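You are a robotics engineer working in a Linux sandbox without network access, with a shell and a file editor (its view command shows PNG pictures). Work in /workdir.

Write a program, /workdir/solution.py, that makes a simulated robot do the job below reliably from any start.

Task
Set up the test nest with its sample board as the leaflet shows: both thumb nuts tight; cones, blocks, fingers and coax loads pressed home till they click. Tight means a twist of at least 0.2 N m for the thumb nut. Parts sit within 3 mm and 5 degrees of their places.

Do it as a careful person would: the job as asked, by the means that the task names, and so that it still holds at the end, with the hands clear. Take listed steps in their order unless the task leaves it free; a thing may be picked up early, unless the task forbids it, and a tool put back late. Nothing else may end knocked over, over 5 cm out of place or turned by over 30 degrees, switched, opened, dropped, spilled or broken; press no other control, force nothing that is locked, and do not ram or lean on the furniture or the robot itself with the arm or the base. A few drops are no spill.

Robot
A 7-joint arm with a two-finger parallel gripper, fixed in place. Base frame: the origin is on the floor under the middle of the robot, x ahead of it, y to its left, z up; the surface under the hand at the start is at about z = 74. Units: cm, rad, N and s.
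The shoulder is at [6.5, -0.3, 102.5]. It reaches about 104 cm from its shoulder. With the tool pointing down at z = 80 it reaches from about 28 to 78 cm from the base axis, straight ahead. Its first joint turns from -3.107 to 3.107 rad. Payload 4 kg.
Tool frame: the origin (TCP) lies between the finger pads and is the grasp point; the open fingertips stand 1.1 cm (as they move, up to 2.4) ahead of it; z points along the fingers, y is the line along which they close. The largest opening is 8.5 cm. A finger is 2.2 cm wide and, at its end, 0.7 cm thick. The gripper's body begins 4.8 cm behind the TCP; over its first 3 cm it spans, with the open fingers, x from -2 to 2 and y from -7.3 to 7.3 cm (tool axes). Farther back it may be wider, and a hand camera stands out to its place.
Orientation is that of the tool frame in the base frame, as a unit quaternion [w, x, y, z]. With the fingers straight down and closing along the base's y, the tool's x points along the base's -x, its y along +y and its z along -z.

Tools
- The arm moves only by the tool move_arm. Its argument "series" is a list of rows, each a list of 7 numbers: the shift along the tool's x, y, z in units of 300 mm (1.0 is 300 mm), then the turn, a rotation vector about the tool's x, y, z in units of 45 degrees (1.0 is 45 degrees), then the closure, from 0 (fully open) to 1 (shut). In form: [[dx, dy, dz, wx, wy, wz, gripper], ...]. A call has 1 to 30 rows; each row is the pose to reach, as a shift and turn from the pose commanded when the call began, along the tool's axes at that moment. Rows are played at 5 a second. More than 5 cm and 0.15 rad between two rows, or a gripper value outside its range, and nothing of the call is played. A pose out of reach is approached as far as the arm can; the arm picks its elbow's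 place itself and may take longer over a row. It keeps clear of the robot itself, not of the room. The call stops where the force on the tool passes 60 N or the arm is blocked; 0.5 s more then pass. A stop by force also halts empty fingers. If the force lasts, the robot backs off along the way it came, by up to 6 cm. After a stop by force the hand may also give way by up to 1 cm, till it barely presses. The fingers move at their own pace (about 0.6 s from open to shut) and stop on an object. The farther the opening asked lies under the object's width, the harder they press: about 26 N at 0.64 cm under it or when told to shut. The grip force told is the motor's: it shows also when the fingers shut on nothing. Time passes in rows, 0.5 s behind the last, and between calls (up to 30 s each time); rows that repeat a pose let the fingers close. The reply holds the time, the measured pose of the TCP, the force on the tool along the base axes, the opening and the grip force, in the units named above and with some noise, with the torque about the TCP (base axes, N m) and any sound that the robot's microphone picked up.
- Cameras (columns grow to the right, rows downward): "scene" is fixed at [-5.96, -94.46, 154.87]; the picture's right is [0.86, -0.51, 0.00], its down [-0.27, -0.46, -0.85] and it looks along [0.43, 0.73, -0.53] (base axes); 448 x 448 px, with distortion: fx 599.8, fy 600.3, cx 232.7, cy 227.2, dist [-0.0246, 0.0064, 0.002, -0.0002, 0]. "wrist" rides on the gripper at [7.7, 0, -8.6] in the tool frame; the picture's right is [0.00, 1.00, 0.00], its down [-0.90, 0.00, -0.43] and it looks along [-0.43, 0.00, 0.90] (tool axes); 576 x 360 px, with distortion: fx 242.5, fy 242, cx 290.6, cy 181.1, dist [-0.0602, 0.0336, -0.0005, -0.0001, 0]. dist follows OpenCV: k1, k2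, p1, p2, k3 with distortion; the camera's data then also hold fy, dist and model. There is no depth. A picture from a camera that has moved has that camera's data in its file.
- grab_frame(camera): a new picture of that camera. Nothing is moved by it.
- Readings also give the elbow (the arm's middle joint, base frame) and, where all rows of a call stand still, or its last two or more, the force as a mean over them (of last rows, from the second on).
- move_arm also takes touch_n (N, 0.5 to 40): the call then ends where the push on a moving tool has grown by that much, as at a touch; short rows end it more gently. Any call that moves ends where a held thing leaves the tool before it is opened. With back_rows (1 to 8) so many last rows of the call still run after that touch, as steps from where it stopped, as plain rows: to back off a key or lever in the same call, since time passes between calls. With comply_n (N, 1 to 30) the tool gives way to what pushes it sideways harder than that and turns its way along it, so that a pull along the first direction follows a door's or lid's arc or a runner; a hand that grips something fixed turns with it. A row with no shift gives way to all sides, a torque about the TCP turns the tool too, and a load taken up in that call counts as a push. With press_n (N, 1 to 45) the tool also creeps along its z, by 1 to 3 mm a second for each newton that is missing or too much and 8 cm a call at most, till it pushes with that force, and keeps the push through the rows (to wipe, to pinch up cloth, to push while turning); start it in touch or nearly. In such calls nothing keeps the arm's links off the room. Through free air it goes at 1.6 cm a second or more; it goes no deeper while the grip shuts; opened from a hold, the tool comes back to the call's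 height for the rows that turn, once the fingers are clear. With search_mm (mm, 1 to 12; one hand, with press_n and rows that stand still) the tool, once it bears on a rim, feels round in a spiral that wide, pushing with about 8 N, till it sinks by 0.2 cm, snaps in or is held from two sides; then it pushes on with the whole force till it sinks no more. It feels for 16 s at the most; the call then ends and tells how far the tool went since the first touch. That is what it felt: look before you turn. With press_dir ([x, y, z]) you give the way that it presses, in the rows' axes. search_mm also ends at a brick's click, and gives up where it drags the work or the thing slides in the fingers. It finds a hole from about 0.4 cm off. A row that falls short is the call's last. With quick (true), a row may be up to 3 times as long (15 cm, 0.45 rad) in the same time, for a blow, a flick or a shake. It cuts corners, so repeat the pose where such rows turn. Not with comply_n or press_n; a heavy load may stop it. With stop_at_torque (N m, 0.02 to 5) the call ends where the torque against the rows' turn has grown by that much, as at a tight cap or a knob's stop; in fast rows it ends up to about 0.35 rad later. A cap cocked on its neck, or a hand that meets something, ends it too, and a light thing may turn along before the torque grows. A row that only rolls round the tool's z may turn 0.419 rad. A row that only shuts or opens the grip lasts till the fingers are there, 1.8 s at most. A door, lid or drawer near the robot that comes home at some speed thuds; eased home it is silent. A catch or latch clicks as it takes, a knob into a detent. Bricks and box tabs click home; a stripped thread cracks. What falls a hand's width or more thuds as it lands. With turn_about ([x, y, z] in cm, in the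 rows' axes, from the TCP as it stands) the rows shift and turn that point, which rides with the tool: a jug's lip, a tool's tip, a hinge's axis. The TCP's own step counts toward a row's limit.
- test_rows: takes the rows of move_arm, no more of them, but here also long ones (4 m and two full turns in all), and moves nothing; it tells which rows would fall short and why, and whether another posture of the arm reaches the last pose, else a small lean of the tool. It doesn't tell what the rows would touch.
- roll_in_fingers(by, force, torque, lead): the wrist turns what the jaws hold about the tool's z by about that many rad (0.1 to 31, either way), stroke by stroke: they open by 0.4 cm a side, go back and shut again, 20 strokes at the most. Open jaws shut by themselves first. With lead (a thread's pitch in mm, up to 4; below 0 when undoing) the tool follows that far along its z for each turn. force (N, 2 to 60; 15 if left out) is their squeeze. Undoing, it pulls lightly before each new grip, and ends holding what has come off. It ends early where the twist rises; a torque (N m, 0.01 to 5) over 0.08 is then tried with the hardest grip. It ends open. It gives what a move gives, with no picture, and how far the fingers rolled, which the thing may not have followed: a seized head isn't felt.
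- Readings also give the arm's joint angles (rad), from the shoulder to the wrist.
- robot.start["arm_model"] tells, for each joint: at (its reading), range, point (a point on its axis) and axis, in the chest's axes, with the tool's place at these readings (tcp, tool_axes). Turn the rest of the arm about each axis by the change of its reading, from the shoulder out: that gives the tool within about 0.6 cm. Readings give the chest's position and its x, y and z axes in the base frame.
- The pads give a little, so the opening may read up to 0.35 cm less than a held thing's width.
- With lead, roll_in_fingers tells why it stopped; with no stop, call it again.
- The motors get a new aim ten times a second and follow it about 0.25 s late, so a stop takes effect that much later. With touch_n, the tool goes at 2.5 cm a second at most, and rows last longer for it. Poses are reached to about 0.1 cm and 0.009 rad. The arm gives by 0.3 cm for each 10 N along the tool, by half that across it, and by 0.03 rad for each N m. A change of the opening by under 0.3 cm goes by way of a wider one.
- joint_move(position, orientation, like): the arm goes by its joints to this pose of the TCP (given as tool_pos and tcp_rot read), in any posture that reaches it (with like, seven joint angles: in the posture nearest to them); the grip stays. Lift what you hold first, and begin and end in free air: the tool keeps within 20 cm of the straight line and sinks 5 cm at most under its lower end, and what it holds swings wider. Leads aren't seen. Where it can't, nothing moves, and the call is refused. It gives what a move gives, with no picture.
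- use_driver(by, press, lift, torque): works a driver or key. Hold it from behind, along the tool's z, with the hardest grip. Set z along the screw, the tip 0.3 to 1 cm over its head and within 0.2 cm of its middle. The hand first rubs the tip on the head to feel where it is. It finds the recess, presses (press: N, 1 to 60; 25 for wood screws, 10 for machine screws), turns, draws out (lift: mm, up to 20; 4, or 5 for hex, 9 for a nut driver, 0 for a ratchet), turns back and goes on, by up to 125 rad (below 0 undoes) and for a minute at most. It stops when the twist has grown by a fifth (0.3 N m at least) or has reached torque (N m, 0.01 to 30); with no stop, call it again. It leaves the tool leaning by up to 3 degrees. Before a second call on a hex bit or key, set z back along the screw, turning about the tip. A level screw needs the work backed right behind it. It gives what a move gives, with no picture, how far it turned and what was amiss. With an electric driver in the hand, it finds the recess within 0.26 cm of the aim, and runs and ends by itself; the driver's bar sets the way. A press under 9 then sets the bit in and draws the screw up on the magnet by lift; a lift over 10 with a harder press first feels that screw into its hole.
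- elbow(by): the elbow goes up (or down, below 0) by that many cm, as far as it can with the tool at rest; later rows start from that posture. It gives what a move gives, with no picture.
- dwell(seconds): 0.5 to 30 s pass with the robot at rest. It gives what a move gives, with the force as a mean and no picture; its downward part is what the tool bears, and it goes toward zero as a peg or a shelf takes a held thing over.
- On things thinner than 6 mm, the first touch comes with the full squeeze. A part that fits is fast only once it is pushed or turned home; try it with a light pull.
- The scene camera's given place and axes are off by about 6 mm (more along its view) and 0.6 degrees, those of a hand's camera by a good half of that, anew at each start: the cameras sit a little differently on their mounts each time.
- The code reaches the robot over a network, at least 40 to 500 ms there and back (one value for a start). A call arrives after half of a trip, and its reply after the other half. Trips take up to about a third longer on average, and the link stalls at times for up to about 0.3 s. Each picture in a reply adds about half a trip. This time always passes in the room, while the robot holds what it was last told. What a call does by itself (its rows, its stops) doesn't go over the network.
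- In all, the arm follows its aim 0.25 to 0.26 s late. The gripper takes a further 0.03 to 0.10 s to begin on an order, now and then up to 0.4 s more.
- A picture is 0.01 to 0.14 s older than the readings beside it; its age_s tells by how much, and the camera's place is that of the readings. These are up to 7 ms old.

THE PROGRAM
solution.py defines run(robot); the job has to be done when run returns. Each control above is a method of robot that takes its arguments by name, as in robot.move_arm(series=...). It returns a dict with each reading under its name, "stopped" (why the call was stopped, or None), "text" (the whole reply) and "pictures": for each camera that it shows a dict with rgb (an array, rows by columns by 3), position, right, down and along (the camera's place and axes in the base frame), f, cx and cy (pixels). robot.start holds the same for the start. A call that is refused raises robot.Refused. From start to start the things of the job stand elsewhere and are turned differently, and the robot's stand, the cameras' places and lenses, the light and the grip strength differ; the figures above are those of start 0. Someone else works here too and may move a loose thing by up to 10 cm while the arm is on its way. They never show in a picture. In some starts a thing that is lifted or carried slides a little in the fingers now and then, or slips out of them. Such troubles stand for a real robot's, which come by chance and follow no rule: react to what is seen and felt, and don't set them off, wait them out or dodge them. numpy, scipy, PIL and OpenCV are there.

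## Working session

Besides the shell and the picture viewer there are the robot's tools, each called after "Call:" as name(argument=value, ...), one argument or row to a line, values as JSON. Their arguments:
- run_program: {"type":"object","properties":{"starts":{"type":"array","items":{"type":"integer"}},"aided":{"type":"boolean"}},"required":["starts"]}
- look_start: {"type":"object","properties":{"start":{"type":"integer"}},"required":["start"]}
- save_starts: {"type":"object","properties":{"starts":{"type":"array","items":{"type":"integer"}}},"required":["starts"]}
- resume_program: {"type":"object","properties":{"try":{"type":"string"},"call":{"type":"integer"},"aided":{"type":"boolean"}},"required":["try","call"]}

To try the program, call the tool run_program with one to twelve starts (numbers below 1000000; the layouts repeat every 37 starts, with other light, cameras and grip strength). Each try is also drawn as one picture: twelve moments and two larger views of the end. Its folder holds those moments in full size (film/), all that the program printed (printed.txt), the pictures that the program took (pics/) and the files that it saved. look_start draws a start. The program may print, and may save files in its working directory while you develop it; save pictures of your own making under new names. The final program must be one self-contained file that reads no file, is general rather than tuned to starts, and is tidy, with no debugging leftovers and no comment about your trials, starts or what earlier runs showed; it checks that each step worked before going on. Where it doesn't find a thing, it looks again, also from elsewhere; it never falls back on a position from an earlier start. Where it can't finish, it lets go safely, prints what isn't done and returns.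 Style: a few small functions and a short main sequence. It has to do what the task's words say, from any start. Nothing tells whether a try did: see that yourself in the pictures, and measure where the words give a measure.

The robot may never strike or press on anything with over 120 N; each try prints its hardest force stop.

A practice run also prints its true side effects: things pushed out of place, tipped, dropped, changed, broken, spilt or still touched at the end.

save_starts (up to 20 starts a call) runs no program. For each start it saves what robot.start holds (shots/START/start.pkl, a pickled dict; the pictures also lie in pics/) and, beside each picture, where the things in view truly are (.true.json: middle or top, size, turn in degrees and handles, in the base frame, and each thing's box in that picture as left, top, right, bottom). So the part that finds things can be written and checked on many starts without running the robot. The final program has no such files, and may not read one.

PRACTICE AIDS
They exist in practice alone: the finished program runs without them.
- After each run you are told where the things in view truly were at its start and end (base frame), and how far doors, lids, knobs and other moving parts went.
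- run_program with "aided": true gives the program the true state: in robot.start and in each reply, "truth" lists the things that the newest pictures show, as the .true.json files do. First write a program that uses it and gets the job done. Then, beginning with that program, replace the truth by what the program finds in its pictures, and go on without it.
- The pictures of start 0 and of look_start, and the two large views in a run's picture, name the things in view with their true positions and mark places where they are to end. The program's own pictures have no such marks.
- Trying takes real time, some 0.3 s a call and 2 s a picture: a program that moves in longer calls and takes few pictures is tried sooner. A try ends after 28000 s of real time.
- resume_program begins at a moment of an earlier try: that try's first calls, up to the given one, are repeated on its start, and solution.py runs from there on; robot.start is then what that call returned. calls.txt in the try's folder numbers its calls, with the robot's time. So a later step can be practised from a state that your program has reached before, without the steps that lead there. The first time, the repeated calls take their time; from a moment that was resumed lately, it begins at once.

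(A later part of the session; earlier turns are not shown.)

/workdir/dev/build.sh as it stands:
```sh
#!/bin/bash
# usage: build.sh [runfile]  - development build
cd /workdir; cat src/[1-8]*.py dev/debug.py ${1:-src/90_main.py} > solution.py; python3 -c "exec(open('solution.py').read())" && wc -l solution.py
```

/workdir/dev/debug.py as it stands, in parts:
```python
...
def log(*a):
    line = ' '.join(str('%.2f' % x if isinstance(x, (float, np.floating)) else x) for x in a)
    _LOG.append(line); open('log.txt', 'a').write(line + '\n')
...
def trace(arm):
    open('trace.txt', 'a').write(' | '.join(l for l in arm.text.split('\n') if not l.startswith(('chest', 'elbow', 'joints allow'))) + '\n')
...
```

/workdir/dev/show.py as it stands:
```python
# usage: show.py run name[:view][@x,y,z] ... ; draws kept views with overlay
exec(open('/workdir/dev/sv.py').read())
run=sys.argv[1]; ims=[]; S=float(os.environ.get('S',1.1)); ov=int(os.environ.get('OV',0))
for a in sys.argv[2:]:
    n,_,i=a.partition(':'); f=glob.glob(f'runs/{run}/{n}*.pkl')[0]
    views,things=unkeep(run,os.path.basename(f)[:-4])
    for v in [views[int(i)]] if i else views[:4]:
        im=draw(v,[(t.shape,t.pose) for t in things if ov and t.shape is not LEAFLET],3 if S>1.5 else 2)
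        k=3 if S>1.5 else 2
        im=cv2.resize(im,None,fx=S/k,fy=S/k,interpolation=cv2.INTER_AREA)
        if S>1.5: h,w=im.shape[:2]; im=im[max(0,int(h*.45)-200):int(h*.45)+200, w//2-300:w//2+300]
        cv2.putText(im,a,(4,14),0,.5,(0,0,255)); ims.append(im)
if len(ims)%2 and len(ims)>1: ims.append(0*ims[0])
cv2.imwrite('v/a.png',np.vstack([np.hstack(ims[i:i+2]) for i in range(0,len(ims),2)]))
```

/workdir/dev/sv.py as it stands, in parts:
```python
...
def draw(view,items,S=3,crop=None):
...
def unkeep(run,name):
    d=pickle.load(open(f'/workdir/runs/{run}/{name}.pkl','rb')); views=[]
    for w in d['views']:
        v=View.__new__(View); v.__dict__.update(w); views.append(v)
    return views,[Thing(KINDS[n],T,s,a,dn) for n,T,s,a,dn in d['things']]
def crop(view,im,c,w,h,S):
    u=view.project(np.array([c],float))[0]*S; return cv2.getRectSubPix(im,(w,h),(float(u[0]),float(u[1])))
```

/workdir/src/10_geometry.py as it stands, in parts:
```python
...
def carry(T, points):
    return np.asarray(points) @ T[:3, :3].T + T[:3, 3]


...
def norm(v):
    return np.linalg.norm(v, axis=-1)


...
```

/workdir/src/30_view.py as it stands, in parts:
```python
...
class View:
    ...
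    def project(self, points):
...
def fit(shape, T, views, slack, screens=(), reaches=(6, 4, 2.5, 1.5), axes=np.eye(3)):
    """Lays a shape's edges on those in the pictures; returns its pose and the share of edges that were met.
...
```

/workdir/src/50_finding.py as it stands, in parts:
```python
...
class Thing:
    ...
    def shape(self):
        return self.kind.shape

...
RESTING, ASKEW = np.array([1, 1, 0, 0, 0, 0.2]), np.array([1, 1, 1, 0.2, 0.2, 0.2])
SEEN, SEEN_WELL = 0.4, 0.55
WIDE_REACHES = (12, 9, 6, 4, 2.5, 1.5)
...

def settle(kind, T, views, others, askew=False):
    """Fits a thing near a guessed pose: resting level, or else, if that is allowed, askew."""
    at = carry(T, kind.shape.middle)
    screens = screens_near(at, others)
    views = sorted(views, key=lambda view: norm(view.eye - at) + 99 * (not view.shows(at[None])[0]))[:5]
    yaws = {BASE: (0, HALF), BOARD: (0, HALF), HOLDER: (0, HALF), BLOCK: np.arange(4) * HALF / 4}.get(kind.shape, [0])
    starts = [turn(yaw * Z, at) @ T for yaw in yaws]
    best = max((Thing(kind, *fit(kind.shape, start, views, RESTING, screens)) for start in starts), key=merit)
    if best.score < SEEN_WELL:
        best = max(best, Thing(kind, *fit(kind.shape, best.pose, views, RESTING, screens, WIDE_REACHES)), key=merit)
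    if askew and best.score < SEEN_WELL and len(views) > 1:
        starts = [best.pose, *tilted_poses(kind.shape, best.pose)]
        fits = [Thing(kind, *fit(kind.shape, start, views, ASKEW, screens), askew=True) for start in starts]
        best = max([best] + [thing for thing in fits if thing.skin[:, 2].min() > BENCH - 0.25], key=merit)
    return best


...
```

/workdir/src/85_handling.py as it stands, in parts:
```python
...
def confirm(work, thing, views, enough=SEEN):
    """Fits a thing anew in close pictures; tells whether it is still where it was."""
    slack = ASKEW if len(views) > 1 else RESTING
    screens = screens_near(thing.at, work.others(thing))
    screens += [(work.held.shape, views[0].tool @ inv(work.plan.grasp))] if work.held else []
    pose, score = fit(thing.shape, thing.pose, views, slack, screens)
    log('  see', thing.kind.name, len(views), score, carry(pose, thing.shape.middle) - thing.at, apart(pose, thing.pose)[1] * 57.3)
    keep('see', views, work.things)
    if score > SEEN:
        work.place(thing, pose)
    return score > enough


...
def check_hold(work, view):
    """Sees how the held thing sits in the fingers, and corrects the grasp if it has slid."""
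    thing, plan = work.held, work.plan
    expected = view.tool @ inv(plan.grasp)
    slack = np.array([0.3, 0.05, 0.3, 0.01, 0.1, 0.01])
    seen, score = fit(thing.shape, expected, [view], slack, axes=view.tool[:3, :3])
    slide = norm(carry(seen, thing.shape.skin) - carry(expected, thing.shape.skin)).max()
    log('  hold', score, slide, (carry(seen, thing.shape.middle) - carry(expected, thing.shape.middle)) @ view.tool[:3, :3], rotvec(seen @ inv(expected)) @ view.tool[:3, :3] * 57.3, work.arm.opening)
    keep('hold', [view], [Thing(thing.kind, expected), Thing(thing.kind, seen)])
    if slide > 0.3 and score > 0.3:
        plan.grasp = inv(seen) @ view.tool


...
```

View /workdir/runs/018_start0/film.png

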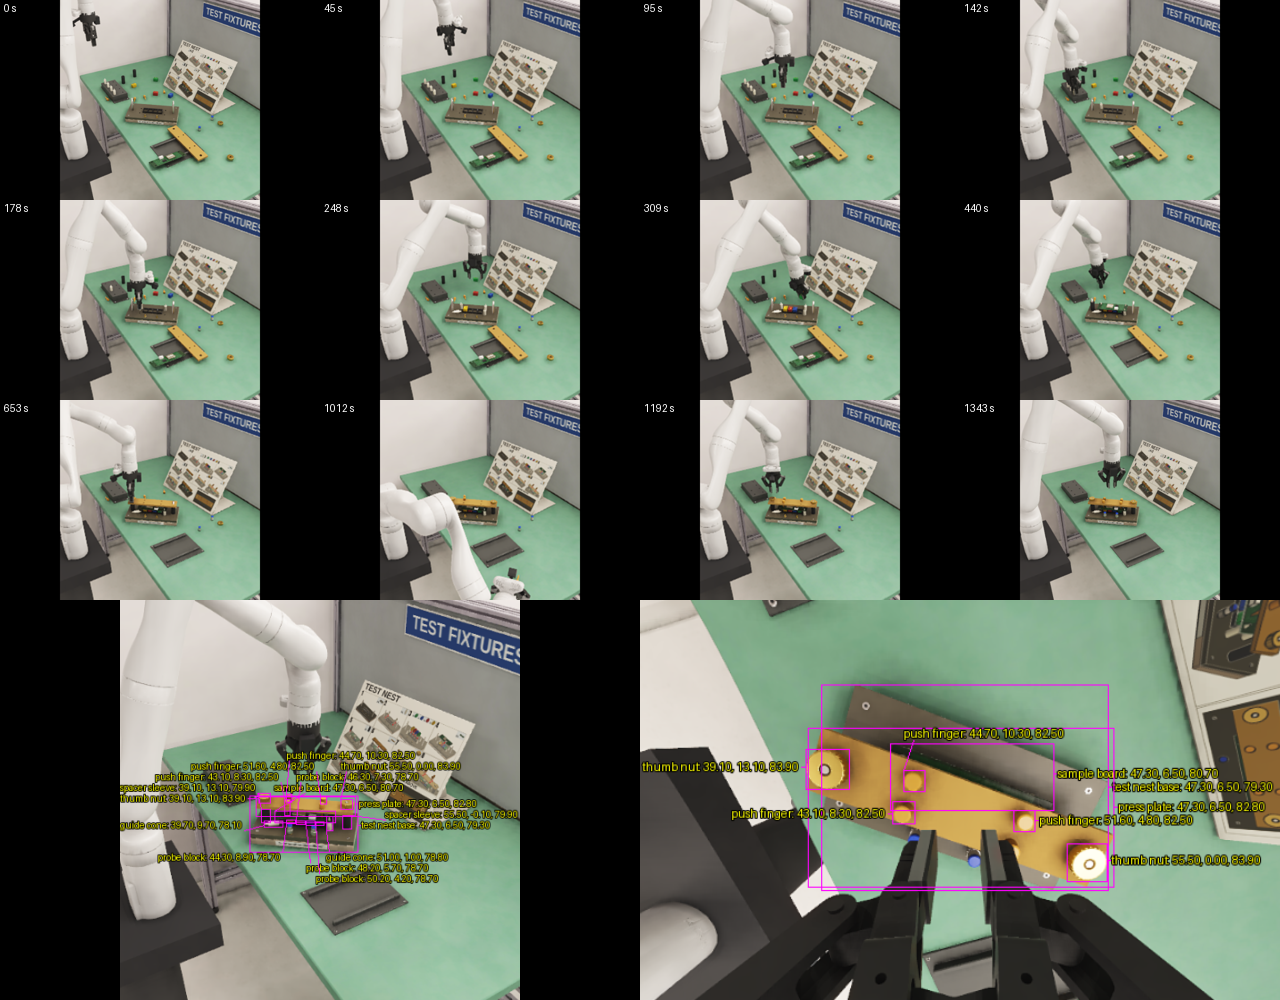

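```bash
cd /workdir && cat > dev/hold.py <<'E'
exec(open('/workdir/dev/sv.py').read())
ims=[]
for a in sys.argv[1:]:
    run,n=a.split('/'); f=glob.glob(f'runs/{run}/{n}*.pkl')[0]
    (v,),(e,s)=unkeep(run,os.path.basename(f)[:-4])
    ims.append(np.vstack([crop(v,draw(v,it,3),e.at,240,300,3) for it in ([],[(e.shape,e.pose)],[(s.shape,s.pose)])]))
cv2.imwrite('v/a.png',np.hstack(ims))
E
ls runs/018_start0/*hold* | head -8; python3 dev/hold.py 018_start0/004 018_start0/012 018_start0/016 018_start0/030
```

```text
runs/018_start0/004_hold.pkl
runs/018_start0/008_hold.pkl
runs/018_start0/012_hold.pkl
runs/018_start0/016_hold.pkl
runs/018_start0/022_hold.pkl
runs/018_start0/026_hold.pkl
runs/018_start0/030_hold.pkl
runs/018_start0/034_hold.pkl
```

View /workdir/v/a.png

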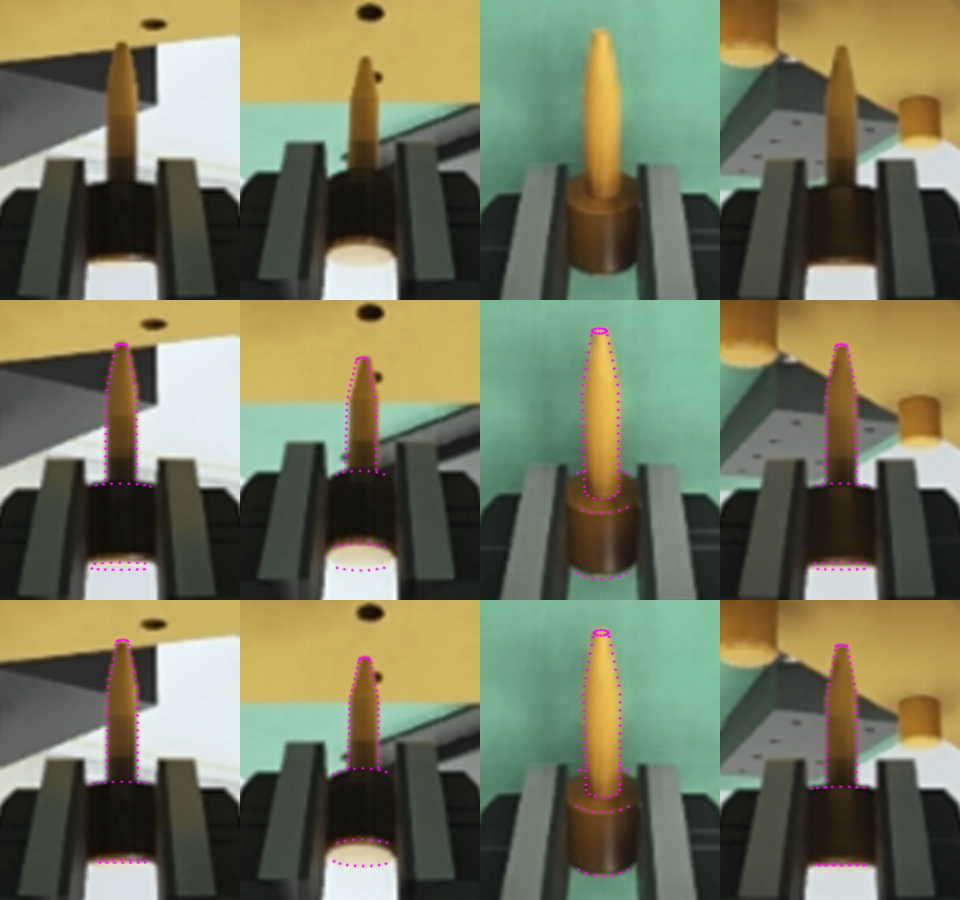

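```bash
cd /workdir && python3 - <<'E'
p='src/50_finding.py'; s=open(p).read()
s=s.replace('''    best = max((Thing(kind, *fit(kind.shape, start, views, RESTING, screens)) for start in starts), key=merit)
    if best.score < SEEN_WELL:
        best = max(best, Thing(kind, *fit(kind.shape, best.pose, views, RESTING, screens, WIDE_REACHES)), key=merit)
''','''    best = refit(kind, starts, views, RESTING, screens)
''')
s=s.replace('''def settle(''','''def refit(kind, starts, views, slack, screens):
    """The best fit from some poses; where that is poor, edges are sought farther off."""
    best = max((Thing(kind, *fit(kind.shape, start, views, slack, screens)) for start in starts), key=merit)
    if best.score < SEEN_WELL:
        best = max(best, Thing(kind, *fit(kind.shape, best.pose, views, slack, screens, WIDE_REACHES)), key=merit)
    return best


def settle(''')
open(p,'w').write(s)
p='src/85_handling.py'; s=open(p).read()
s=s.replace('''    pose, score = fit(thing.shape, thing.pose, views, slack, screens)
''','''    found = refit(thing.kind, [thing.pose], views, slack, screens)
    pose, score = found.pose, found.score
''')
s=s.replace('''    slide = norm(carry(seen, thing.shape.skin) - carry(expected, thing.shape.skin)).max()
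''','''    slide = norm(view.project(carry(seen, thing.shape.skin)) - view.project(carry(expected, thing.shape.skin))).max()
''').replace("if slide > 0.3 and score > 0.3:","if slide > 3 and score > 0.3:")
open(p,'w').write(s)
E
dev/build.sh
```

```text
1546 solution.py
```

Call:
run_program(
  starts=[1,2,3,4,5,6,7,8,9,10,11,12],
)

```text
start 1: the program ran to its end; ended at 1061 s after 349 calls; force stops 0; side effects: none; picture: runs/019_start1/film.png
truly, at the start (base frame, cm): test nest base middle [54.5, -1.9, 79.3], turned 133.0 degrees; sample board middle [47.2, -39.8, 75.7], turned -110.0 degrees; spacer sleeve middle [64.9, 19.9, 76.5], turned -100.0 degrees; spacer sleeve middle [61.5, 44.1, 76.5], turned -78.0 degrees; press plate middle [59.5, -30.5, 76.0], turned -90.0 degrees; guide cone middle [47.0, 38.0, 78.8], turned -90.0 degrees; guide cone middle [47.0, 33.0, 78.8], turned -90.0 degrees; guide cone middle [47.0, 28.0, 78.8], turned -90.0 degrees; guide cone middle [47.0, 23.0, 78.8], turned -90.0 degrees; probe block middle [42.4, 44.5, 75.3], turned 108.0 degrees; probe block middle [75.3, 32.7, 75.3], turned 23.0 degrees; probe block middle [73.2, 14.6, 75.3], turned 43.0 degrees; probe block middle [63.5, 28.7, 75.3], turned 86.0 degrees; thumb nut middle [46.9, -19.3, 74.7], turned 2.0 degrees; thumb nut middle [72.5, -7.7, 74.7], turned 16.0 degrees; push finger middle [49.0, 15.5, 74.7], turned 49.0 degrees
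truly, at the end (base frame, cm): test nest base middle [54.5, -1.9, 79.3], turned 133.0 degrees; sample board middle [54.5, -1.9, 80.7], turned 133.0 degrees; spacer sleeve middle [47.4, 5.8, 79.9], turned -118.0 degrees; spacer sleeve middle [61.7, -9.6, 79.9], turned -127.0 degrees; press plate middle [54.6, -1.9, 82.8], turned -47.0 degrees; guide cone middle [57.4, -8.0, 78.8], turned -137.0 degrees; guide cone middle [48.7, 1.4, 78.8], turned -123.0 degrees; thumb nut middle [47.4, 5.8, 83.9], turned 42.0 degrees; thumb nut middle [61.6, -9.6, 83.9], turned -21.0 degrees; push finger middle [55.1, 23.5, 74.7], turned 159.0 degrees; push finger middle [49.0, 15.5, 74.7], turned 49.0 degrees; push finger middle [40.9, 27.7, 74.7], turned 110.0 degrees; push finger middle [41.2, 34.6, 74.7], turned -4.0 degrees; coax load middle [75.6, -15.4, 75.2], turned 133.0 degrees; coax load middle [71.5, -49.8, 75.2], turned 17.0 degrees
left 6 finger cpu 137 seeks 0 11 ['MISHAP no way leads there t=970.0 [47.32  5.87 89.  ] 4.48', 'MISHAP no way leads there t=979.8 [47.32  5.8  93.01] 4.48', 'MISHAP no way leads there t=989.6 [47.56  5.92 97.01] 4.48'] "solution.py", line 1511, in fill
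    raise Hopeless(f'the {seat.kind.name} could not be fitted')
<run_path>.Hopeless: the finger could not be fitted

start 2: the program ran to its end; ended at 1180 s after 486 calls; force stops 0; side effects: none; picture: runs/019_start2/film.png
truly, at the start (base frame, cm): test nest base middle [56.9, 8.8, 79.3], turned 87.0 degrees; sample board middle [70.5, -25.4, 74.6], turned 178.0 degrees; spacer sleeve middle [54.9, 34.1, 76.5], turned 34.0 degrees; spacer sleeve middle [46.5, 17.3, 76.5], turned 159.0 degrees; press plate middle [54.5, -25.5, 76.0], turned -90.0 degrees; guide cone middle [42.0, 43.0, 78.8], turned -90.0 degrees; guide cone middle [42.0, 38.0, 78.8], turned -90.0 degrees; guide cone middle [42.0, 33.0, 78.8], turned -90.0 degrees; guide cone middle [42.0, 28.0, 78.8], turned -90.0 degrees; probe block middle [54.8, 28.1, 75.3], turned -99.0 degrees; probe block middle [37.6, 49.0, 75.3], turned -39.0 degrees; probe block middle [36.2, 31.4, 75.3], turned -51.0 degrees; probe block middle [68.6, 26.5, 75.3], turned 63.0 degrees; thumb nut middle [65.2, -15.9, 74.7], turned -83.0 degrees; thumb nut middle [69.7, -3.8, 74.7], turned -96.0 degrees; push finger middle [45.1, 25.3, 76.6], turned 24.0 degrees
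truly, at the end (base frame, cm): test nest base middle [56.9, 8.8, 79.3], turned 87.0 degrees; sample board middle [57.0, 8.7, 80.7], turned 86.0 degrees; spacer sleeve middle [57.6, 19.2, 79.9], turned 170.0 degrees; press plate middle [57.0, 8.8, 82.8], turned -93.0 degrees; guide cone middle [54.6, 2.5, 78.8], turned -139.0 degrees; guide cone middle [55.3, 15.3, 78.8], turned -109.0 degrees; thumb nut middle [56.3, -1.7, 83.9], turned -93.0 degrees; thumb nut middle [57.6, 19.3, 83.9], turned -100.0 degrees; push finger middle [45.1, 25.3, 76.6], turned 24.0 degrees; push finger middle [56.0, 13.2, 82.5], turned -153.0 degrees; push finger middle [55.4, 4.4, 82.5], turned -154.0 degrees; push finger middle [58.0, 4.3, 82.5], turned -138.0 degrees; coax load middle [44.7, -12.6, 75.2], turned 144.0 degrees; coax load middle [50.4, -40.3, 75.2], turned -48.0 degrees
left 3 finger cpu 232 seeks 2 1 ['  File "solution.py", line 1504, in fill\n    fetch(work, seat)\n    ~~~'] .py", line 1368, in fetch
    raise Hopeless(f'there is no way to take the {seat.kind.name}')
<run_path>.Hopeless: there is no way to take the finger

start 3: the program ran to its end; ended at 1374 s after 597 calls; force stops 0; side effects: none; picture: runs/019_start3/film.png
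truly, at the start (base frame, cm): test nest base middle [50.1, 1.8, 79.3], turned -4.0 degrees; sample board middle [40.1, -35.9, 75.6], turned -102.0 degrees; spacer sleeve middle [67.4, 40.0, 76.5], turned 119.0 degrees; spacer sleeve middle [49.8, 41.6, 76.5], turned 137.0 degrees; press plate middle [49.5, -25.5, 76.0], turned -90.0 degrees; guide cone middle [37.0, 43.0, 78.8], turned -90.0 degrees; guide cone middle [37.0, 38.0, 78.8], turned -90.0 degrees; guide cone middle [37.0, 33.0, 78.8], turned -90.0 degrees; guide cone middle [37.0, 28.0, 78.8], turned -90.0 degrees; probe block middle [61.5, 39.4, 75.3], turned -122.0 degrees; probe block middle [59.8, 29.4, 75.3], turned -62.0 degrees; probe block middle [48.4, 20.1, 75.3], turned 170.0 degrees; probe block middle [58.8, 47.5, 75.3], turned 162.0 degrees; thumb nut middle [63.7, -23.9, 74.7], turned -92.0 degrees; thumb nut middle [74.9, -32.6, 74.7], turned -176.0 degrees; push finger middle [46.6, 13.3, 74.7], turned -173.0 degrees
truly, at the end (base frame, cm): test nest base middle [50.1, 1.8, 79.3], turned -4.0 degrees; sample board middle [50.1, 1.7, 80.7], turned -4.0 degrees; spacer sleeve middle [60.6, 1.0, 79.9], turned 24.0 degrees; spacer sleeve middle [39.7, 2.6, 79.9], turned 106.0 degrees; press plate middle [50.1, 1.8, 82.8], turned -4.0 degrees; guide cone middle [43.6, 0.3, 78.8], turned -140.0 degrees; guide cone middle [56.3, -0.7, 78.8], turned -140.0 degrees; thumb nut middle [39.6, 2.6, 83.9], turned -82.0 degrees; thumb nut middle [60.6, 1.0, 83.9], turned 170.0 degrees; push finger middle [54.6, 2.7, 82.5], turned -138.0 degrees; push finger middle [54.4, 0.1, 82.5], turned -140.0 degrees; push finger middle [45.6, 0.8, 82.5], turned -80.0 degrees; push finger middle [45.8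, 3.4, 82.5], turned -106.0 degrees; coax load middle [46.7, -3.0, 78.9], turned -29.0 degrees; coax load middle [52.7, -3.4, 78.9], turned 50.0 degrees; leaflet middle [83.6, 11.1, 87.3], turned -79.0 degrees
left 0  cpu 111 seeks 3 1 ['MISHAP the arm was stopped on its way (stopped in row 12: the held thi']

start 4: the program ran to its end; ended at 1558 s after 658 calls; force stops 0; side effects: none; picture: runs/019_start4/film.png
truly, at the start (base frame, cm): test nest base middle [46.5, -5.0, 79.3], turned -90.0 degrees; sample board middle [31.8, -35.4, 76.2], turned 46.0 degrees; spacer sleeve middle [26.9, 8.2, 76.5], turned 11.0 degrees; spacer sleeve middle [49.1, 25.9, 76.5], turned 19.0 degrees; press plate middle [44.5, -35.5, 76.0], turned -90.0 degrees; guide cone middle [32.0, 33.0, 78.8], turned -90.0 degrees; guide cone middle [32.0, 28.0, 78.8], turned -90.0 degrees; guide cone middle [32.0, 23.0, 78.8], turned -90.0 degrees; guide cone middle [32.0, 18.0, 78.8], turned -90.0 degrees; probe block middle [27.4, 3.7, 75.3], turned 29.0 degrees; probe block middle [44.5, 11.9, 75.3], turned -19.0 degrees; probe block middle [48.8, 38.4, 75.3], turned -140.0 degrees; probe block middle [31.9, -4.4, 75.3], turned -55.0 degrees; thumb nut middle [31.9, -13.9, 74.7], turned 153.0 degrees; thumb nut middle [53.0, -31.1, 74.7], turned -148.0 degrees; push finger middle [54.8, 30.0, 74.7], turned -31.0 degrees
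truly, at the end (base frame, cm): test nest base middle [46.5, -5.0, 79.3], turned -90.0 degrees; sample board middle [46.5, -5.0, 80.7], turned -90.0 degrees; spacer sleeve middle [46.5, -15.5, 79.9], turned -20.0 degrees; spacer sleeve middle [46.6, 5.5, 79.9], turned -9.0 degrees; press plate middle [46.5, -5.0, 82.8], turned -90.0 degrees; guide cone middle [44.5, -11.4, 78.8], turned -165.0 degrees; guide cone middle [44.5, 1.4, 78.8], turned -120.0 degrees; thumb nut middle [46.5, -15.5, 83.9], turned -56.0 degrees; thumb nut middle [46.5, 5.5, 83.9], turned -118.0 degrees; push finger middle [45.2, -9.4, 82.5], turned -150.0 degrees; push finger middle [47.8, -9.5, 82.5], turned -87.0 degrees; push finger middle [47.8, -0.7, 82.5], turned -137.0 degrees; push finger middle [45.2, -0.6, 82.5], turned 0.0 degrees; coax load middle [41.5, -2.0, 78.9], turned -25.0 degrees; coax load middle [41.5, -8.0, 78.9], turned 112.0 degrees; leaflet middle [73.2, -0.9, 87.3], turned -105.0 degrees
left 0  cpu 124 seeks 2 1 ['MISHAP the arm was stopped on its way (the held thing left the tool; t']

start 5: the program ran to its end; ended at 373 s after 176 calls; force stops 0; side effects: none; picture: runs/019_start5/film.png
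truly, at the start (base frame, cm): test nest base middle [56.8, -2.3, 79.3], turned -12.0 degrees; sample board middle [58.4, -48.2, 74.6], turned 179.0 degrees; spacer sleeve middle [54.6, 43.0, 76.5], turned 32.0 degrees; spacer sleeve middle [64.4, 15.9, 76.5], turned 174.0 degrees; press plate middle [54.4, -30.3, 76.0], turned -88.0 degrees; guide cone middle [42.0, 38.0, 78.8], turned -90.0 degrees; guide cone middle [42.0, 33.0, 78.8], turned -90.0 degrees; guide cone middle [42.0, 28.0, 78.8], turned -90.0 degrees; guide cone middle [42.0, 23.0, 78.8], turned -90.0 degrees; probe block middle [77.8, 31.7, 75.3], turned 106.0 degrees; probe block middle [36.1, 32.5, 75.3], turned 30.0 degrees; probe block middle [64.6, 22.0, 75.3], turned 124.0 degrees; probe block middle [61.8, 43.0, 75.3], turned -158.0 degrees; thumb nut middle [77.5, -32.6, 74.7], turned 90.0 degrees; thumb nut middle [73.3, -27.4, 74.7], turned 99.0 degrees; push finger middle [53.3, 15.9, 74.7], turned 144.0 degrees
truly, at the end (base frame, cm): test nest base middle [56.8, -2.3, 79.3], turned -12.0 degrees; sample board middle [58.4, -48.2, 74.6], turned 179.0 degrees; spacer sleeve middle [54.6, 43.0, 76.5], turned 32.0 degrees; spacer sleeve middle [64.4, 15.9, 76.5], turned 174.0 degrees; press plate middle [54.4, -30.3, 76.0], turned -88.0 degrees; guide cone middle [62.6, -5.6, 78.8], turned -147.0 degrees; guide cone middle [50.9, 0.9, 78.8], turned -132.0 degrees; guide cone middle [63.4, -1.7, 78.8], turned -132.0 degrees; guide cone middle [50.1, -3.0, 78.8], turned -132.0 degrees; probe block middle [60.0, 27.1, 75.3], turned 25.0 degrees; probe block middle [36.1, 32.5, 75.3], turned 30.0 degrees; probe block middle [64.6, 22.0, 75.3], turned 124.0 degrees; probe block middle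 [61.8, 43.0, 75.3], turned -158.0 degrees; thumb nut middle [77.5, -32.6, 74.7], turned 90.0 degrees; thumb nut middle [73.3, -27.4, 74.7], turned 99.0 degrees; push finger middle [53.3, 15.9, 74.7], turned 144.0 degrees
left 16 yellow block cpu 60 seeks 2 2 ['MISHAP the arm was stopped on its way (stopped in row 10: the held thi', '  File "solution.py", line 1504, in fill\n    fetch(work, seat)\n    ~~~'] line 1368, in fetch
    raise Hopeless(f'there is no way to take the {seat.kind.name}')
<run_path>.Hopeless: there is no way to take the yellow block

start 6: the program ran to its end; ended at 1248 s after 417 calls; force stops 0; side effects: none; picture: runs/019_start6/film.png
truly, at the start (base frame, cm): test nest base middle [56.9, 15.5, 79.3], turned 175.0 degrees; sample board middle [49.8, -23.7, 75.8], turned -69.0 degrees; spacer sleeve middle [60.6, 47.9, 76.5], turned 44.0 degrees; spacer sleeve middle [48.1, 28.0, 76.5], turned -8.0 degrees; press plate middle [59.5, -15.5, 76.0], turned -90.0 degrees; guide cone middle [47.0, 53.0, 78.8], turned -90.0 degrees; guide cone middle [47.0, 48.0, 78.8], turned -90.0 degrees; guide cone middle [47.0, 43.0, 78.8], turned -90.0 degrees; guide cone middle [47.0, 38.0, 78.8], turned -90.0 degrees; probe block middle [64.7, 29.9, 75.3], turned -56.0 degrees; probe block middle [50.6, 60.2, 75.3], turned -148.0 degrees; probe block middle [60.4, 62.5, 75.3], turned 61.0 degrees; probe block middle [71.8, 41.5, 75.3], turned 53.0 degrees; thumb nut middle [41.4, -1.0, 74.7], turned 176.0 degrees; thumb nut middle [54.2, 0.9, 74.7], turned 96.0 degrees; push finger middle [59.5, 43.0, 74.7], turned -119.0 degrees
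truly, at the end (base frame, cm): test nest base middle [56.9, 15.6, 79.3], turned 175.0 degrees; sample board middle [56.9, 15.6, 80.7], turned 175.0 degrees; spacer sleeve middle [46.5, 16.5, 79.9], turned 24.0 degrees; spacer sleeve middle [67.4, 14.8, 79.9], turned -28.0 degrees; press plate middle [57.0, 15.6, 82.8], turned -5.0 degrees; guide cone middle [50.4, 14.1, 78.8], turned -125.0 degrees; guide cone middle [63.4, 17.1, 78.8], turned -124.0 degrees; guide cone middle [63.1, 13.1, 78.8], turned -125.0 degrees; probe block middle [60.6, 15.3, 78.7], turned -5.0 degrees; probe block middle [58.1, 15.5, 78.7], turned 175.0 degrees; probe block middle [53.2, 15.9, 78.7], turned -4.0 degrees; thumb nut middle [46.4, 16.4, 83.9], turned 173.0 degrees; thumb nut middle [67.4, 14.8, 83.9], turned 83.0 degrees; push finger middle [59.5, 43.0, 74.7], turned -119.0 degrees; push finger middle [41.0, 44.1, 74.7], turned 136.0 degrees; push finger middle [40.7, 55.0, 74.7], turned -65.0 degrees
left 7 nut cpu 101 seeks 3 3 ['MISHAP the nut did not go in t=955.9 [47.15 16.38 87.38] 2.73', 'MISHAP the nut did not go home t=1170.4 [ 46.5   17.44 101.21] 3.95', '  File "solution.py", line 1504, in fill\n    fetch(work, seat)\n    ~~~'] ion.py", line 1368, in fetch
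    raise Hopeless(f'there is no way to take the {seat.kind.name}')
<run_path>.Hopeless: there is no way to take the nut

start 7: the program ran to its end; ended at 388 s after 211 calls; force stops 0; side effects: none; picture: runs/019_start7/film.png
truly, at the start (base frame, cm): test nest base middle [41.9, 11.8, 79.3], turned 113.0 degrees; sample board middle [33.1, -7.8, 74.6], turned 177.0 degrees; spacer sleeve middle [26.4, 42.5, 76.5], turned 147.0 degrees; spacer sleeve middle [60.9, 10.6, 76.5], turned 46.0 degrees; press plate middle [44.5, -20.5, 76.0], turned -90.0 degrees; guide cone middle [32.0, 48.0, 78.8], turned -90.0 degrees; guide cone middle [32.0, 43.0, 78.8], turned -90.0 degrees; guide cone middle [32.0, 38.0, 78.8], turned -90.0 degrees; guide cone middle [32.0, 33.0, 78.8], turned -90.0 degrees; probe block middle [26.9, 56.2, 75.3], turned -48.0 degrees; probe block middle [49.7, 40.7, 75.3], turned -88.0 degrees; probe block middle [61.3, 4.6, 75.3], turned -14.0 degrees; probe block middle [26.1, 12.8, 75.3], turned 137.0 degrees; thumb nut middle [58.0, 20.5, 74.7], turned -84.0 degrees; thumb nut middle [61.4, -25.6, 74.7], turned -4.0 degrees; push finger middle [44.4, 32.9, 74.7], turned -56.0 degrees
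truly, at the end (base frame, cm): test nest base middle [41.9, 11.8, 79.3], turned 113.0 degrees; sample board middle [33.1, -7.8, 74.6], turned 177.0 degrees; spacer sleeve middle [26.4, 42.5, 76.5], turned 147.0 degrees; spacer sleeve middle [60.9, 10.6, 76.5], turned 46.0 degrees; press plate middle [44.5, -20.5, 76.0], turned -90.0 degrees; guide cone middle [42.6, 5.2, 78.8], turned -142.0 degrees; guide cone middle [46.2, 6.7, 78.8], turned -143.0 degrees; guide cone middle [41.3, 18.5, 78.8], turned -112.0 degrees; guide cone middle [37.6, 17.0, 78.8], turned -113.0 degrees; probe block middle [43.4, 8.4, 78.7], turned -67.0 degrees; probe block middle [42.4, 10.7, 78.7], turned -67.0 degrees; probe block middle [41.4, 13.0, 78.7], turned -67.0 degrees; probe block middle [40.5, 15.3, 78.7], turned -67.0 degrees; thumb nut middle [58.0, 20.5, 74.7], turned -84.0 degrees; thumb nut middle [61.4, -25.6, 74.7], turned -4.0 degrees; push finger middle [44.4, 32.9, 74.7], turned -56.0 degrees
left 12 board cpu 53 seeks 0 1 ['  File "solution.py", line 1504, in fill\n    fetch(work, seat)\n    ~~~'] n.py", line 1368, in fetch
    raise Hopeless(f'there is no way to take the {seat.kind.name}')
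<run_path>.Hopeless: there is no way to take the board

start 8: the program ran to its end; ended at 1005 s after 401 calls; force stops 0; side effects: nest nut is still touched; picture: runs/019_start8/film.png
truly, at the start (base frame, cm): test nest base middle [46.5, 10.0, 79.3], turned -90.0 degrees; sample board middle [31.5, -25.9, 76.2], turned -154.0 degrees; spacer sleeve middle [26.6, 43.1, 76.5], turned 9.0 degrees; spacer sleeve middle [33.1, 4.1, 76.5], turned -79.0 degrees; press plate middle [44.5, -20.5, 76.0], turned -90.0 degrees; guide cone middle [32.0, 48.0, 78.8], turned -90.0 degrees; guide cone middle [32.0, 43.0, 78.8], turned -90.0 degrees; guide cone middle [32.0, 38.0, 78.8], turned -90.0 degrees; guide cone middle [32.0, 33.0, 78.8], turned -90.0 degrees; probe block middle [74.9, 36.7, 75.3], turned 174.0 degrees; probe block middle [34.3, 13.0, 75.3], turned -130.0 degrees; probe block middle [48.7, 33.5, 75.3], turned 167.0 degrees; probe block middle [58.3, 16.5, 75.3], turned 66.0 degrees; thumb nut middle [59.2, -0.4, 74.7], turned -73.0 degrees; thumb nut middle [44.9, -38.4, 74.7], turned -74.0 degrees; push finger middle [57.7, 25.5, 74.7], turned -61.0 degrees
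truly, at the end (base frame, cm): test nest base middle [46.5, 10.0, 79.3], turned -90.0 degrees; sample board middle [46.5, 10.0, 80.7], turned -90.0 degrees; spacer sleeve middle [46.5, -0.5, 79.9], turned -50.0 degrees; spacer sleeve middle [46.5, 20.5, 79.9], turned -64.0 degrees; press plate middle [46.5, 10.0, 82.8], turned -90.0 degrees; guide cone middle [48.5, 3.6, 78.8], turned -150.0 degrees; guide cone middle [44.5, 3.6, 78.8], turned -150.0 degrees; guide cone middle [48.5, 16.4, 78.8], turned -120.0 degrees; thumb nut middle [46.5, 20.5, 83.9], turned -63.0 degrees; thumb nut middle [47.0, 20.1, 87.0], turned 8.0 degrees; push finger middle [57.7, 25.5, 74.7], turned -61.0 degrees; push finger middle [27.9, 11.5, 74.7], turned -170.0 degrees; push finger middle [32.0, 23.6, 74.7], turned -117.0 degrees; push finger middle [64.8, 49.0, 74.7], turned -68.0 degrees; coax load middle [36.4, -6.1, 75.2], turned -22.0 degrees; coax load middle [30.0, -5.3, 75.2], turned -121.0 degrees
left 8 nut cpu 76 seeks 1 11 ['MISHAP the nut did not go home t=753.4 [ 46.39  21.42 101.1 ] 3.87', 'MISHAP the nut did not go in t=805.9 [46.99 20.26 87.43] 2.54', 'MISHAP the nut did not go in t=830.6 [47.14 20.29 87.42] 2.54'] le "solution.py", line 1511, in fill
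    raise Hopeless(f'the {seat.kind.name} could not be fitted')
<run_path>.Hopeless: the nut could not be fitted

start 9: the program ran to its end; ended at 344 s after 152 calls; force stops 0; side effects: none; picture: runs/019_start9/film.png
truly, at the start (base frame, cm): test nest base middle [39.0, -27.0, 79.3], turned 124.0 degrees; sample board middle [29.6, -73.3, 74.6], turned -116.0 degrees; spacer sleeve middle [59.2, -17.3, 76.5], turned 137.0 degrees; spacer sleeve middle [61.9, -34.1, 76.5], turned -161.0 degrees; press plate middle [17.0, -53.0, 76.0], turned -135.0 degrees; guide cone middle [56.6, 4.2, 78.8], turned -135.0 degrees; guide cone middle [53.0, 0.7, 78.8], turned -135.0 degrees; guide cone middle [49.5, -2.8, 78.8], turned -135.0 degrees; guide cone middle [46.0, -6.4, 78.8], turned -135.0 degrees; probe block middle [66.5, -19.5, 75.3], turned 157.0 degrees; probe block middle [61.5, -26.5, 75.3], turned -178.0 degrees; probe block middle [26.8, -31.9, 75.3], turned -5.0 degrees; probe block middle [60.4, -5.4, 75.3], turned 102.0 degrees; thumb nut middle [25.9, -60.7, 74.7], turned 59.0 degrees; thumb nut middle [32.8, -77.2, 74.7], turned 6.0 degrees; push finger middle [53.3, -24.8, 74.7], turned -156.0 degrees
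truly, at the end (base frame, cm): test nest base middle [39.0, -27.0, 79.3], turned 124.0 degrees; sample board middle [29.6, -73.3, 74.6], turned -116.0 degrees; spacer sleeve middle [59.2, -17.3, 76.5], turned 137.0 degrees; spacer sleeve middle [61.9, -34.1, 76.5], turned -161.0 degrees; press plate middle [17.0, -53.0, 76.0], turned -135.0 degrees; guide cone middle [33.8, -22.8, 78.8], turned -176.0 degrees; guide cone middle [32.0, -20.1, 78.1], turned -150.0 degrees; guide cone middle [40.9, -33.4, 78.8], turned -177.0 degrees; guide cone middle [44.2, -31.1, 78.8], turned -160.0 degrees; probe block middle [66.5, -19.5, 75.3], turned 157.0 degrees; probe block middle [61.5, -26.5, 75.3], turned -178.0 degrees; probe block middle [26.8, -31.9, 75.3], turned -5.0 degrees; probe block middle [60.4, -5.4, 75.3], turned 102.0 degrees; thumb nut middle [25.9, -60.7, 74.7], turned 59.0 degrees; thumb nut middle [32.8, -77.2, 74.7], turned 6.0 degrees; push finger middle [53.3, -24.8, 74.7], turned -156.0 degrees
left 17 cone cpu 106 seeks 1 6 ['MISHAP the arm was stopped over the nest (the held thing left the tool', 'MISHAP the cone did not go in t=221.1 [ 33.66 -22.63  81.1 ] 1.36', 'MISHAP the cone did not go in t=245.6 [ 33.74 -22.65  81.11] 1.36'] on.py", line 1368, in fetch
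    raise Hopeless(f'there is no way to take the {seat.kind.name}')
<run_path>.Hopeless: there is no way to take the cone

start 10: the program ran to its end; ended at 261 s after 124 calls; force stops 0; side effects: none; picture: runs/019_start10/film.png
truly, at the start (base frame, cm): test nest base middle [52.8, 13.0, 79.3], turned -110.0 degrees; sample board middle [63.7, -31.9, 74.6], turned 140.0 degrees; spacer sleeve middle [29.6, 47.5, 76.5], turned 20.0 degrees; spacer sleeve middle [52.8, 49.7, 76.5], turned -144.0 degrees; press plate middle [49.5, -15.5, 76.0], turned -90.0 degrees; guide cone middle [37.0, 53.0, 78.8], turned -90.0 degrees; guide cone middle [37.0, 48.0, 78.8], turned -90.0 degrees; guide cone middle [37.0, 43.0, 78.8], turned -90.0 degrees; guide cone middle [37.0, 38.0, 78.8], turned -90.0 degrees; probe block middle [35.4, 13.6, 75.3], turned 81.0 degrees; probe block middle [66.3, 43.5, 75.3], turned -151.0 degrees; probe block middle [61.1, 57.5, 75.3], turned 50.0 degrees; probe block middle [57.0, 33.3, 75.3], turned -35.0 degrees; thumb nut middle [67.0, 7.4, 74.7], turned -58.0 degrees; thumb nut middle [39.9, -27.8, 74.7], turned -19.0 degrees; push finger middle [53.6, 59.0, 74.7], turned -23.0 degrees
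truly, at the end (base frame, cm): test nest base middle [52.8, 13.0, 79.3], turned -110.0 degrees; spacer sleeve middle [29.6, 47.5, 76.5], turned 20.0 degrees; spacer sleeve middle [52.8, 49.7, 76.5], turned -144.0 degrees; press plate middle [49.5, -15.5, 76.0], turned -90.0 degrees; guide cone middle [53.2, 19.7, 78.8], turned -153.0 degrees; guide cone middle [52.4, 6.3, 78.8], turned -141.0 degrees; guide cone middle [56.9, 18.3, 78.8], turned -127.0 degrees; guide cone middle [48.7, 7.7, 78.8], turned -153.0 degrees; probe block middle [40.7, 18.9, 75.3], turned 66.0 degrees; probe block middle [66.3, 43.5, 75.3], turned -151.0 degrees; probe block middle [61.1, 57.5, 75.3], turned 50.0 degrees; probe block middle [57.0, 33.3, 75.3], turned -35.0 degrees; thumb nut middle [67.0, 7.4, 74.7], turned -58.0 degrees; thumb nut middle [39.9, -27.8, 74.7], turned -19.0 degrees; push finger middle [53.6, 59.0, 74.7], turned -23.0 degrees; push finger middle [36.9, 24.4, 74.7], turned -72.0 degrees
left 16 yellow block cpu 69 seeks 1 1 ['  File "solution.py", line 1504, in fill\n    fetch(work, seat)\n    ~~~'] line 1368, in fetch
    raise Hopeless(f'there is no way to take the {seat.kind.name}')
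<run_path>.Hopeless: there is no way to take the yellow block

start 11: the program ran to its end; ended at 1441 s after 552 calls; force stops 0; side effects: none; picture: runs/019_start11/film.png
truly, at the start (base frame, cm): test nest base middle [52.7, 17.3, 79.3], turned -178.0 degrees; sample board middle [68.6, -35.2, 74.6], turned 106.0 degrees; spacer sleeve middle [48.9, 42.3, 76.5], turned 152.0 degrees; spacer sleeve middle [57.5, 35.4, 76.5], turned 58.0 degrees; press plate middle [49.5, -20.5, 76.0], turned -90.0 degrees; guide cone middle [37.0, 48.0, 78.8], turned -90.0 degrees; guide cone middle [37.0, 43.0, 78.8], turned -90.0 degrees; guide cone middle [37.0, 38.0, 78.8], turned -90.0 degrees; guide cone middle [37.0, 33.0, 78.8], turned -90.0 degrees; probe block middle [52.8, 30.7, 75.3], turned 175.0 degrees; probe block middle [39.2, 57.7, 75.3], turned -117.0 degrees; probe block middle [34.7, 13.7, 75.3], turned -76.0 degrees; probe block middle [33.8, 60.1, 75.3], turned 70.0 degrees; thumb nut middle [44.3, 4.3, 74.7], turned -5.0 degrees; thumb nut middle [38.3, -7.0, 74.7], turned -59.0 degrees; push finger middle [58.1, 29.1, 74.7], turned -71.0 degrees
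truly, at the end (base frame, cm): test nest base middle [52.7, 17.3, 79.3], turned -178.0 degrees; sample board middle [52.7, 17.3, 80.7], turned -178.0 degrees; press plate middle [52.7, 17.3, 82.8], turned 2.0 degrees; thumb nut middle [42.2, 17.0, 83.9], turned -15.0 degrees; thumb nut middle [63.2, 17.6, 83.9], turned -52.0 degrees; push finger middle [48.4, 15.9, 82.5], turned -29.0 degrees; push finger middle [57.2, 16.1, 82.5], turned -29.0 degrees; push finger middle [57.1, 18.7, 82.5], turned -9.0 degrees; push finger middle [48.3, 18.5, 82.5], turned -29.0 degrees; coax load middle [55.5, 22.4, 78.9], turned -87.0 degrees; coax load middle [49.5, 22.2, 78.9], turned 70.0 degrees; leaflet middle [82.8, 14.4, 87.3], turned -104.0 degrees
left 0  cpu 109 seeks 0 0 []

start 12: the program ran to its end; ended at 1429 s after 588 calls; force stops 0; side effects: none; picture: runs/019_start12/film.png
truly, at the start (base frame, cm): test nest base middle [46.5, 10.0, 79.3], turned -90.0 degrees; sample board middle [62.8, -26.0, 74.6], turned 144.0 degrees; spacer sleeve middle [31.9, 8.9, 76.5], turned 100.0 degrees; spacer sleeve middle [49.2, 46.7, 76.5], turned 138.0 degrees; press plate middle [44.5, -20.5, 76.0], turned -90.0 degrees; guide cone middle [32.0, 48.0, 78.8], turned -90.0 degrees; guide cone middle [32.0, 43.0, 78.8], turned -90.0 degrees; guide cone middle [32.0, 38.0, 78.8], turned -90.0 degrees; guide cone middle [32.0, 33.0, 78.8], turned -90.0 degrees; probe block middle [59.9, 18.8, 75.3], turned -78.0 degrees; probe block middle [47.4, 32.9, 75.3], turned 135.0 degrees; probe block middle [71.8, 45.8, 75.3], turned -145.0 degrees; probe block middle [34.4, 22.6, 75.3], turned 107.0 degrees; thumb nut middle [32.3, -6.9, 74.7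], turned 95.0 degrees; thumb nut middle [55.8, -18.7, 74.7], turned 63.0 degrees; push finger middle [51.6, 28.9, 74.7], turned -7.0 degrees
truly, at the end (base frame, cm): test nest base middle [46.5, 10.0, 79.3], turned -90.0 degrees; sample board middle [46.5, 10.0, 80.7], turned -90.0 degrees; spacer sleeve middle [46.6, 20.5, 79.9], turned 127.0 degrees; press plate middle [46.5, 10.0, 82.8], turned -90.0 degrees; guide cone middle [44.5, 16.4, 78.8], turned -120.0 degrees; thumb nut middle [46.5, -0.5, 83.9], turned 87.0 degrees; thumb nut middle [46.5, 20.5, 83.9], turned 75.0 degrees; push finger middle [45.2, 5.6, 82.5], turned -104.0 degrees; push finger middle [45.2, 14.4, 82.5], turned -120.0 degrees; push finger middle [47.8, 14.4, 82.5], turned -135.0 degrees; push finger middle [47.8, 5.6, 82.5], turned -59.0 degrees; coax load middle [41.5, 7.0, 78.9], turned 82.0 degrees; coax load middle [41.5, 13.0, 78.9], turned 132.0 degrees; leaflet middle [76.0, 9.0, 87.3], turned -94.0 degrees
left 0  cpu 93 seeks 0 0 []
```

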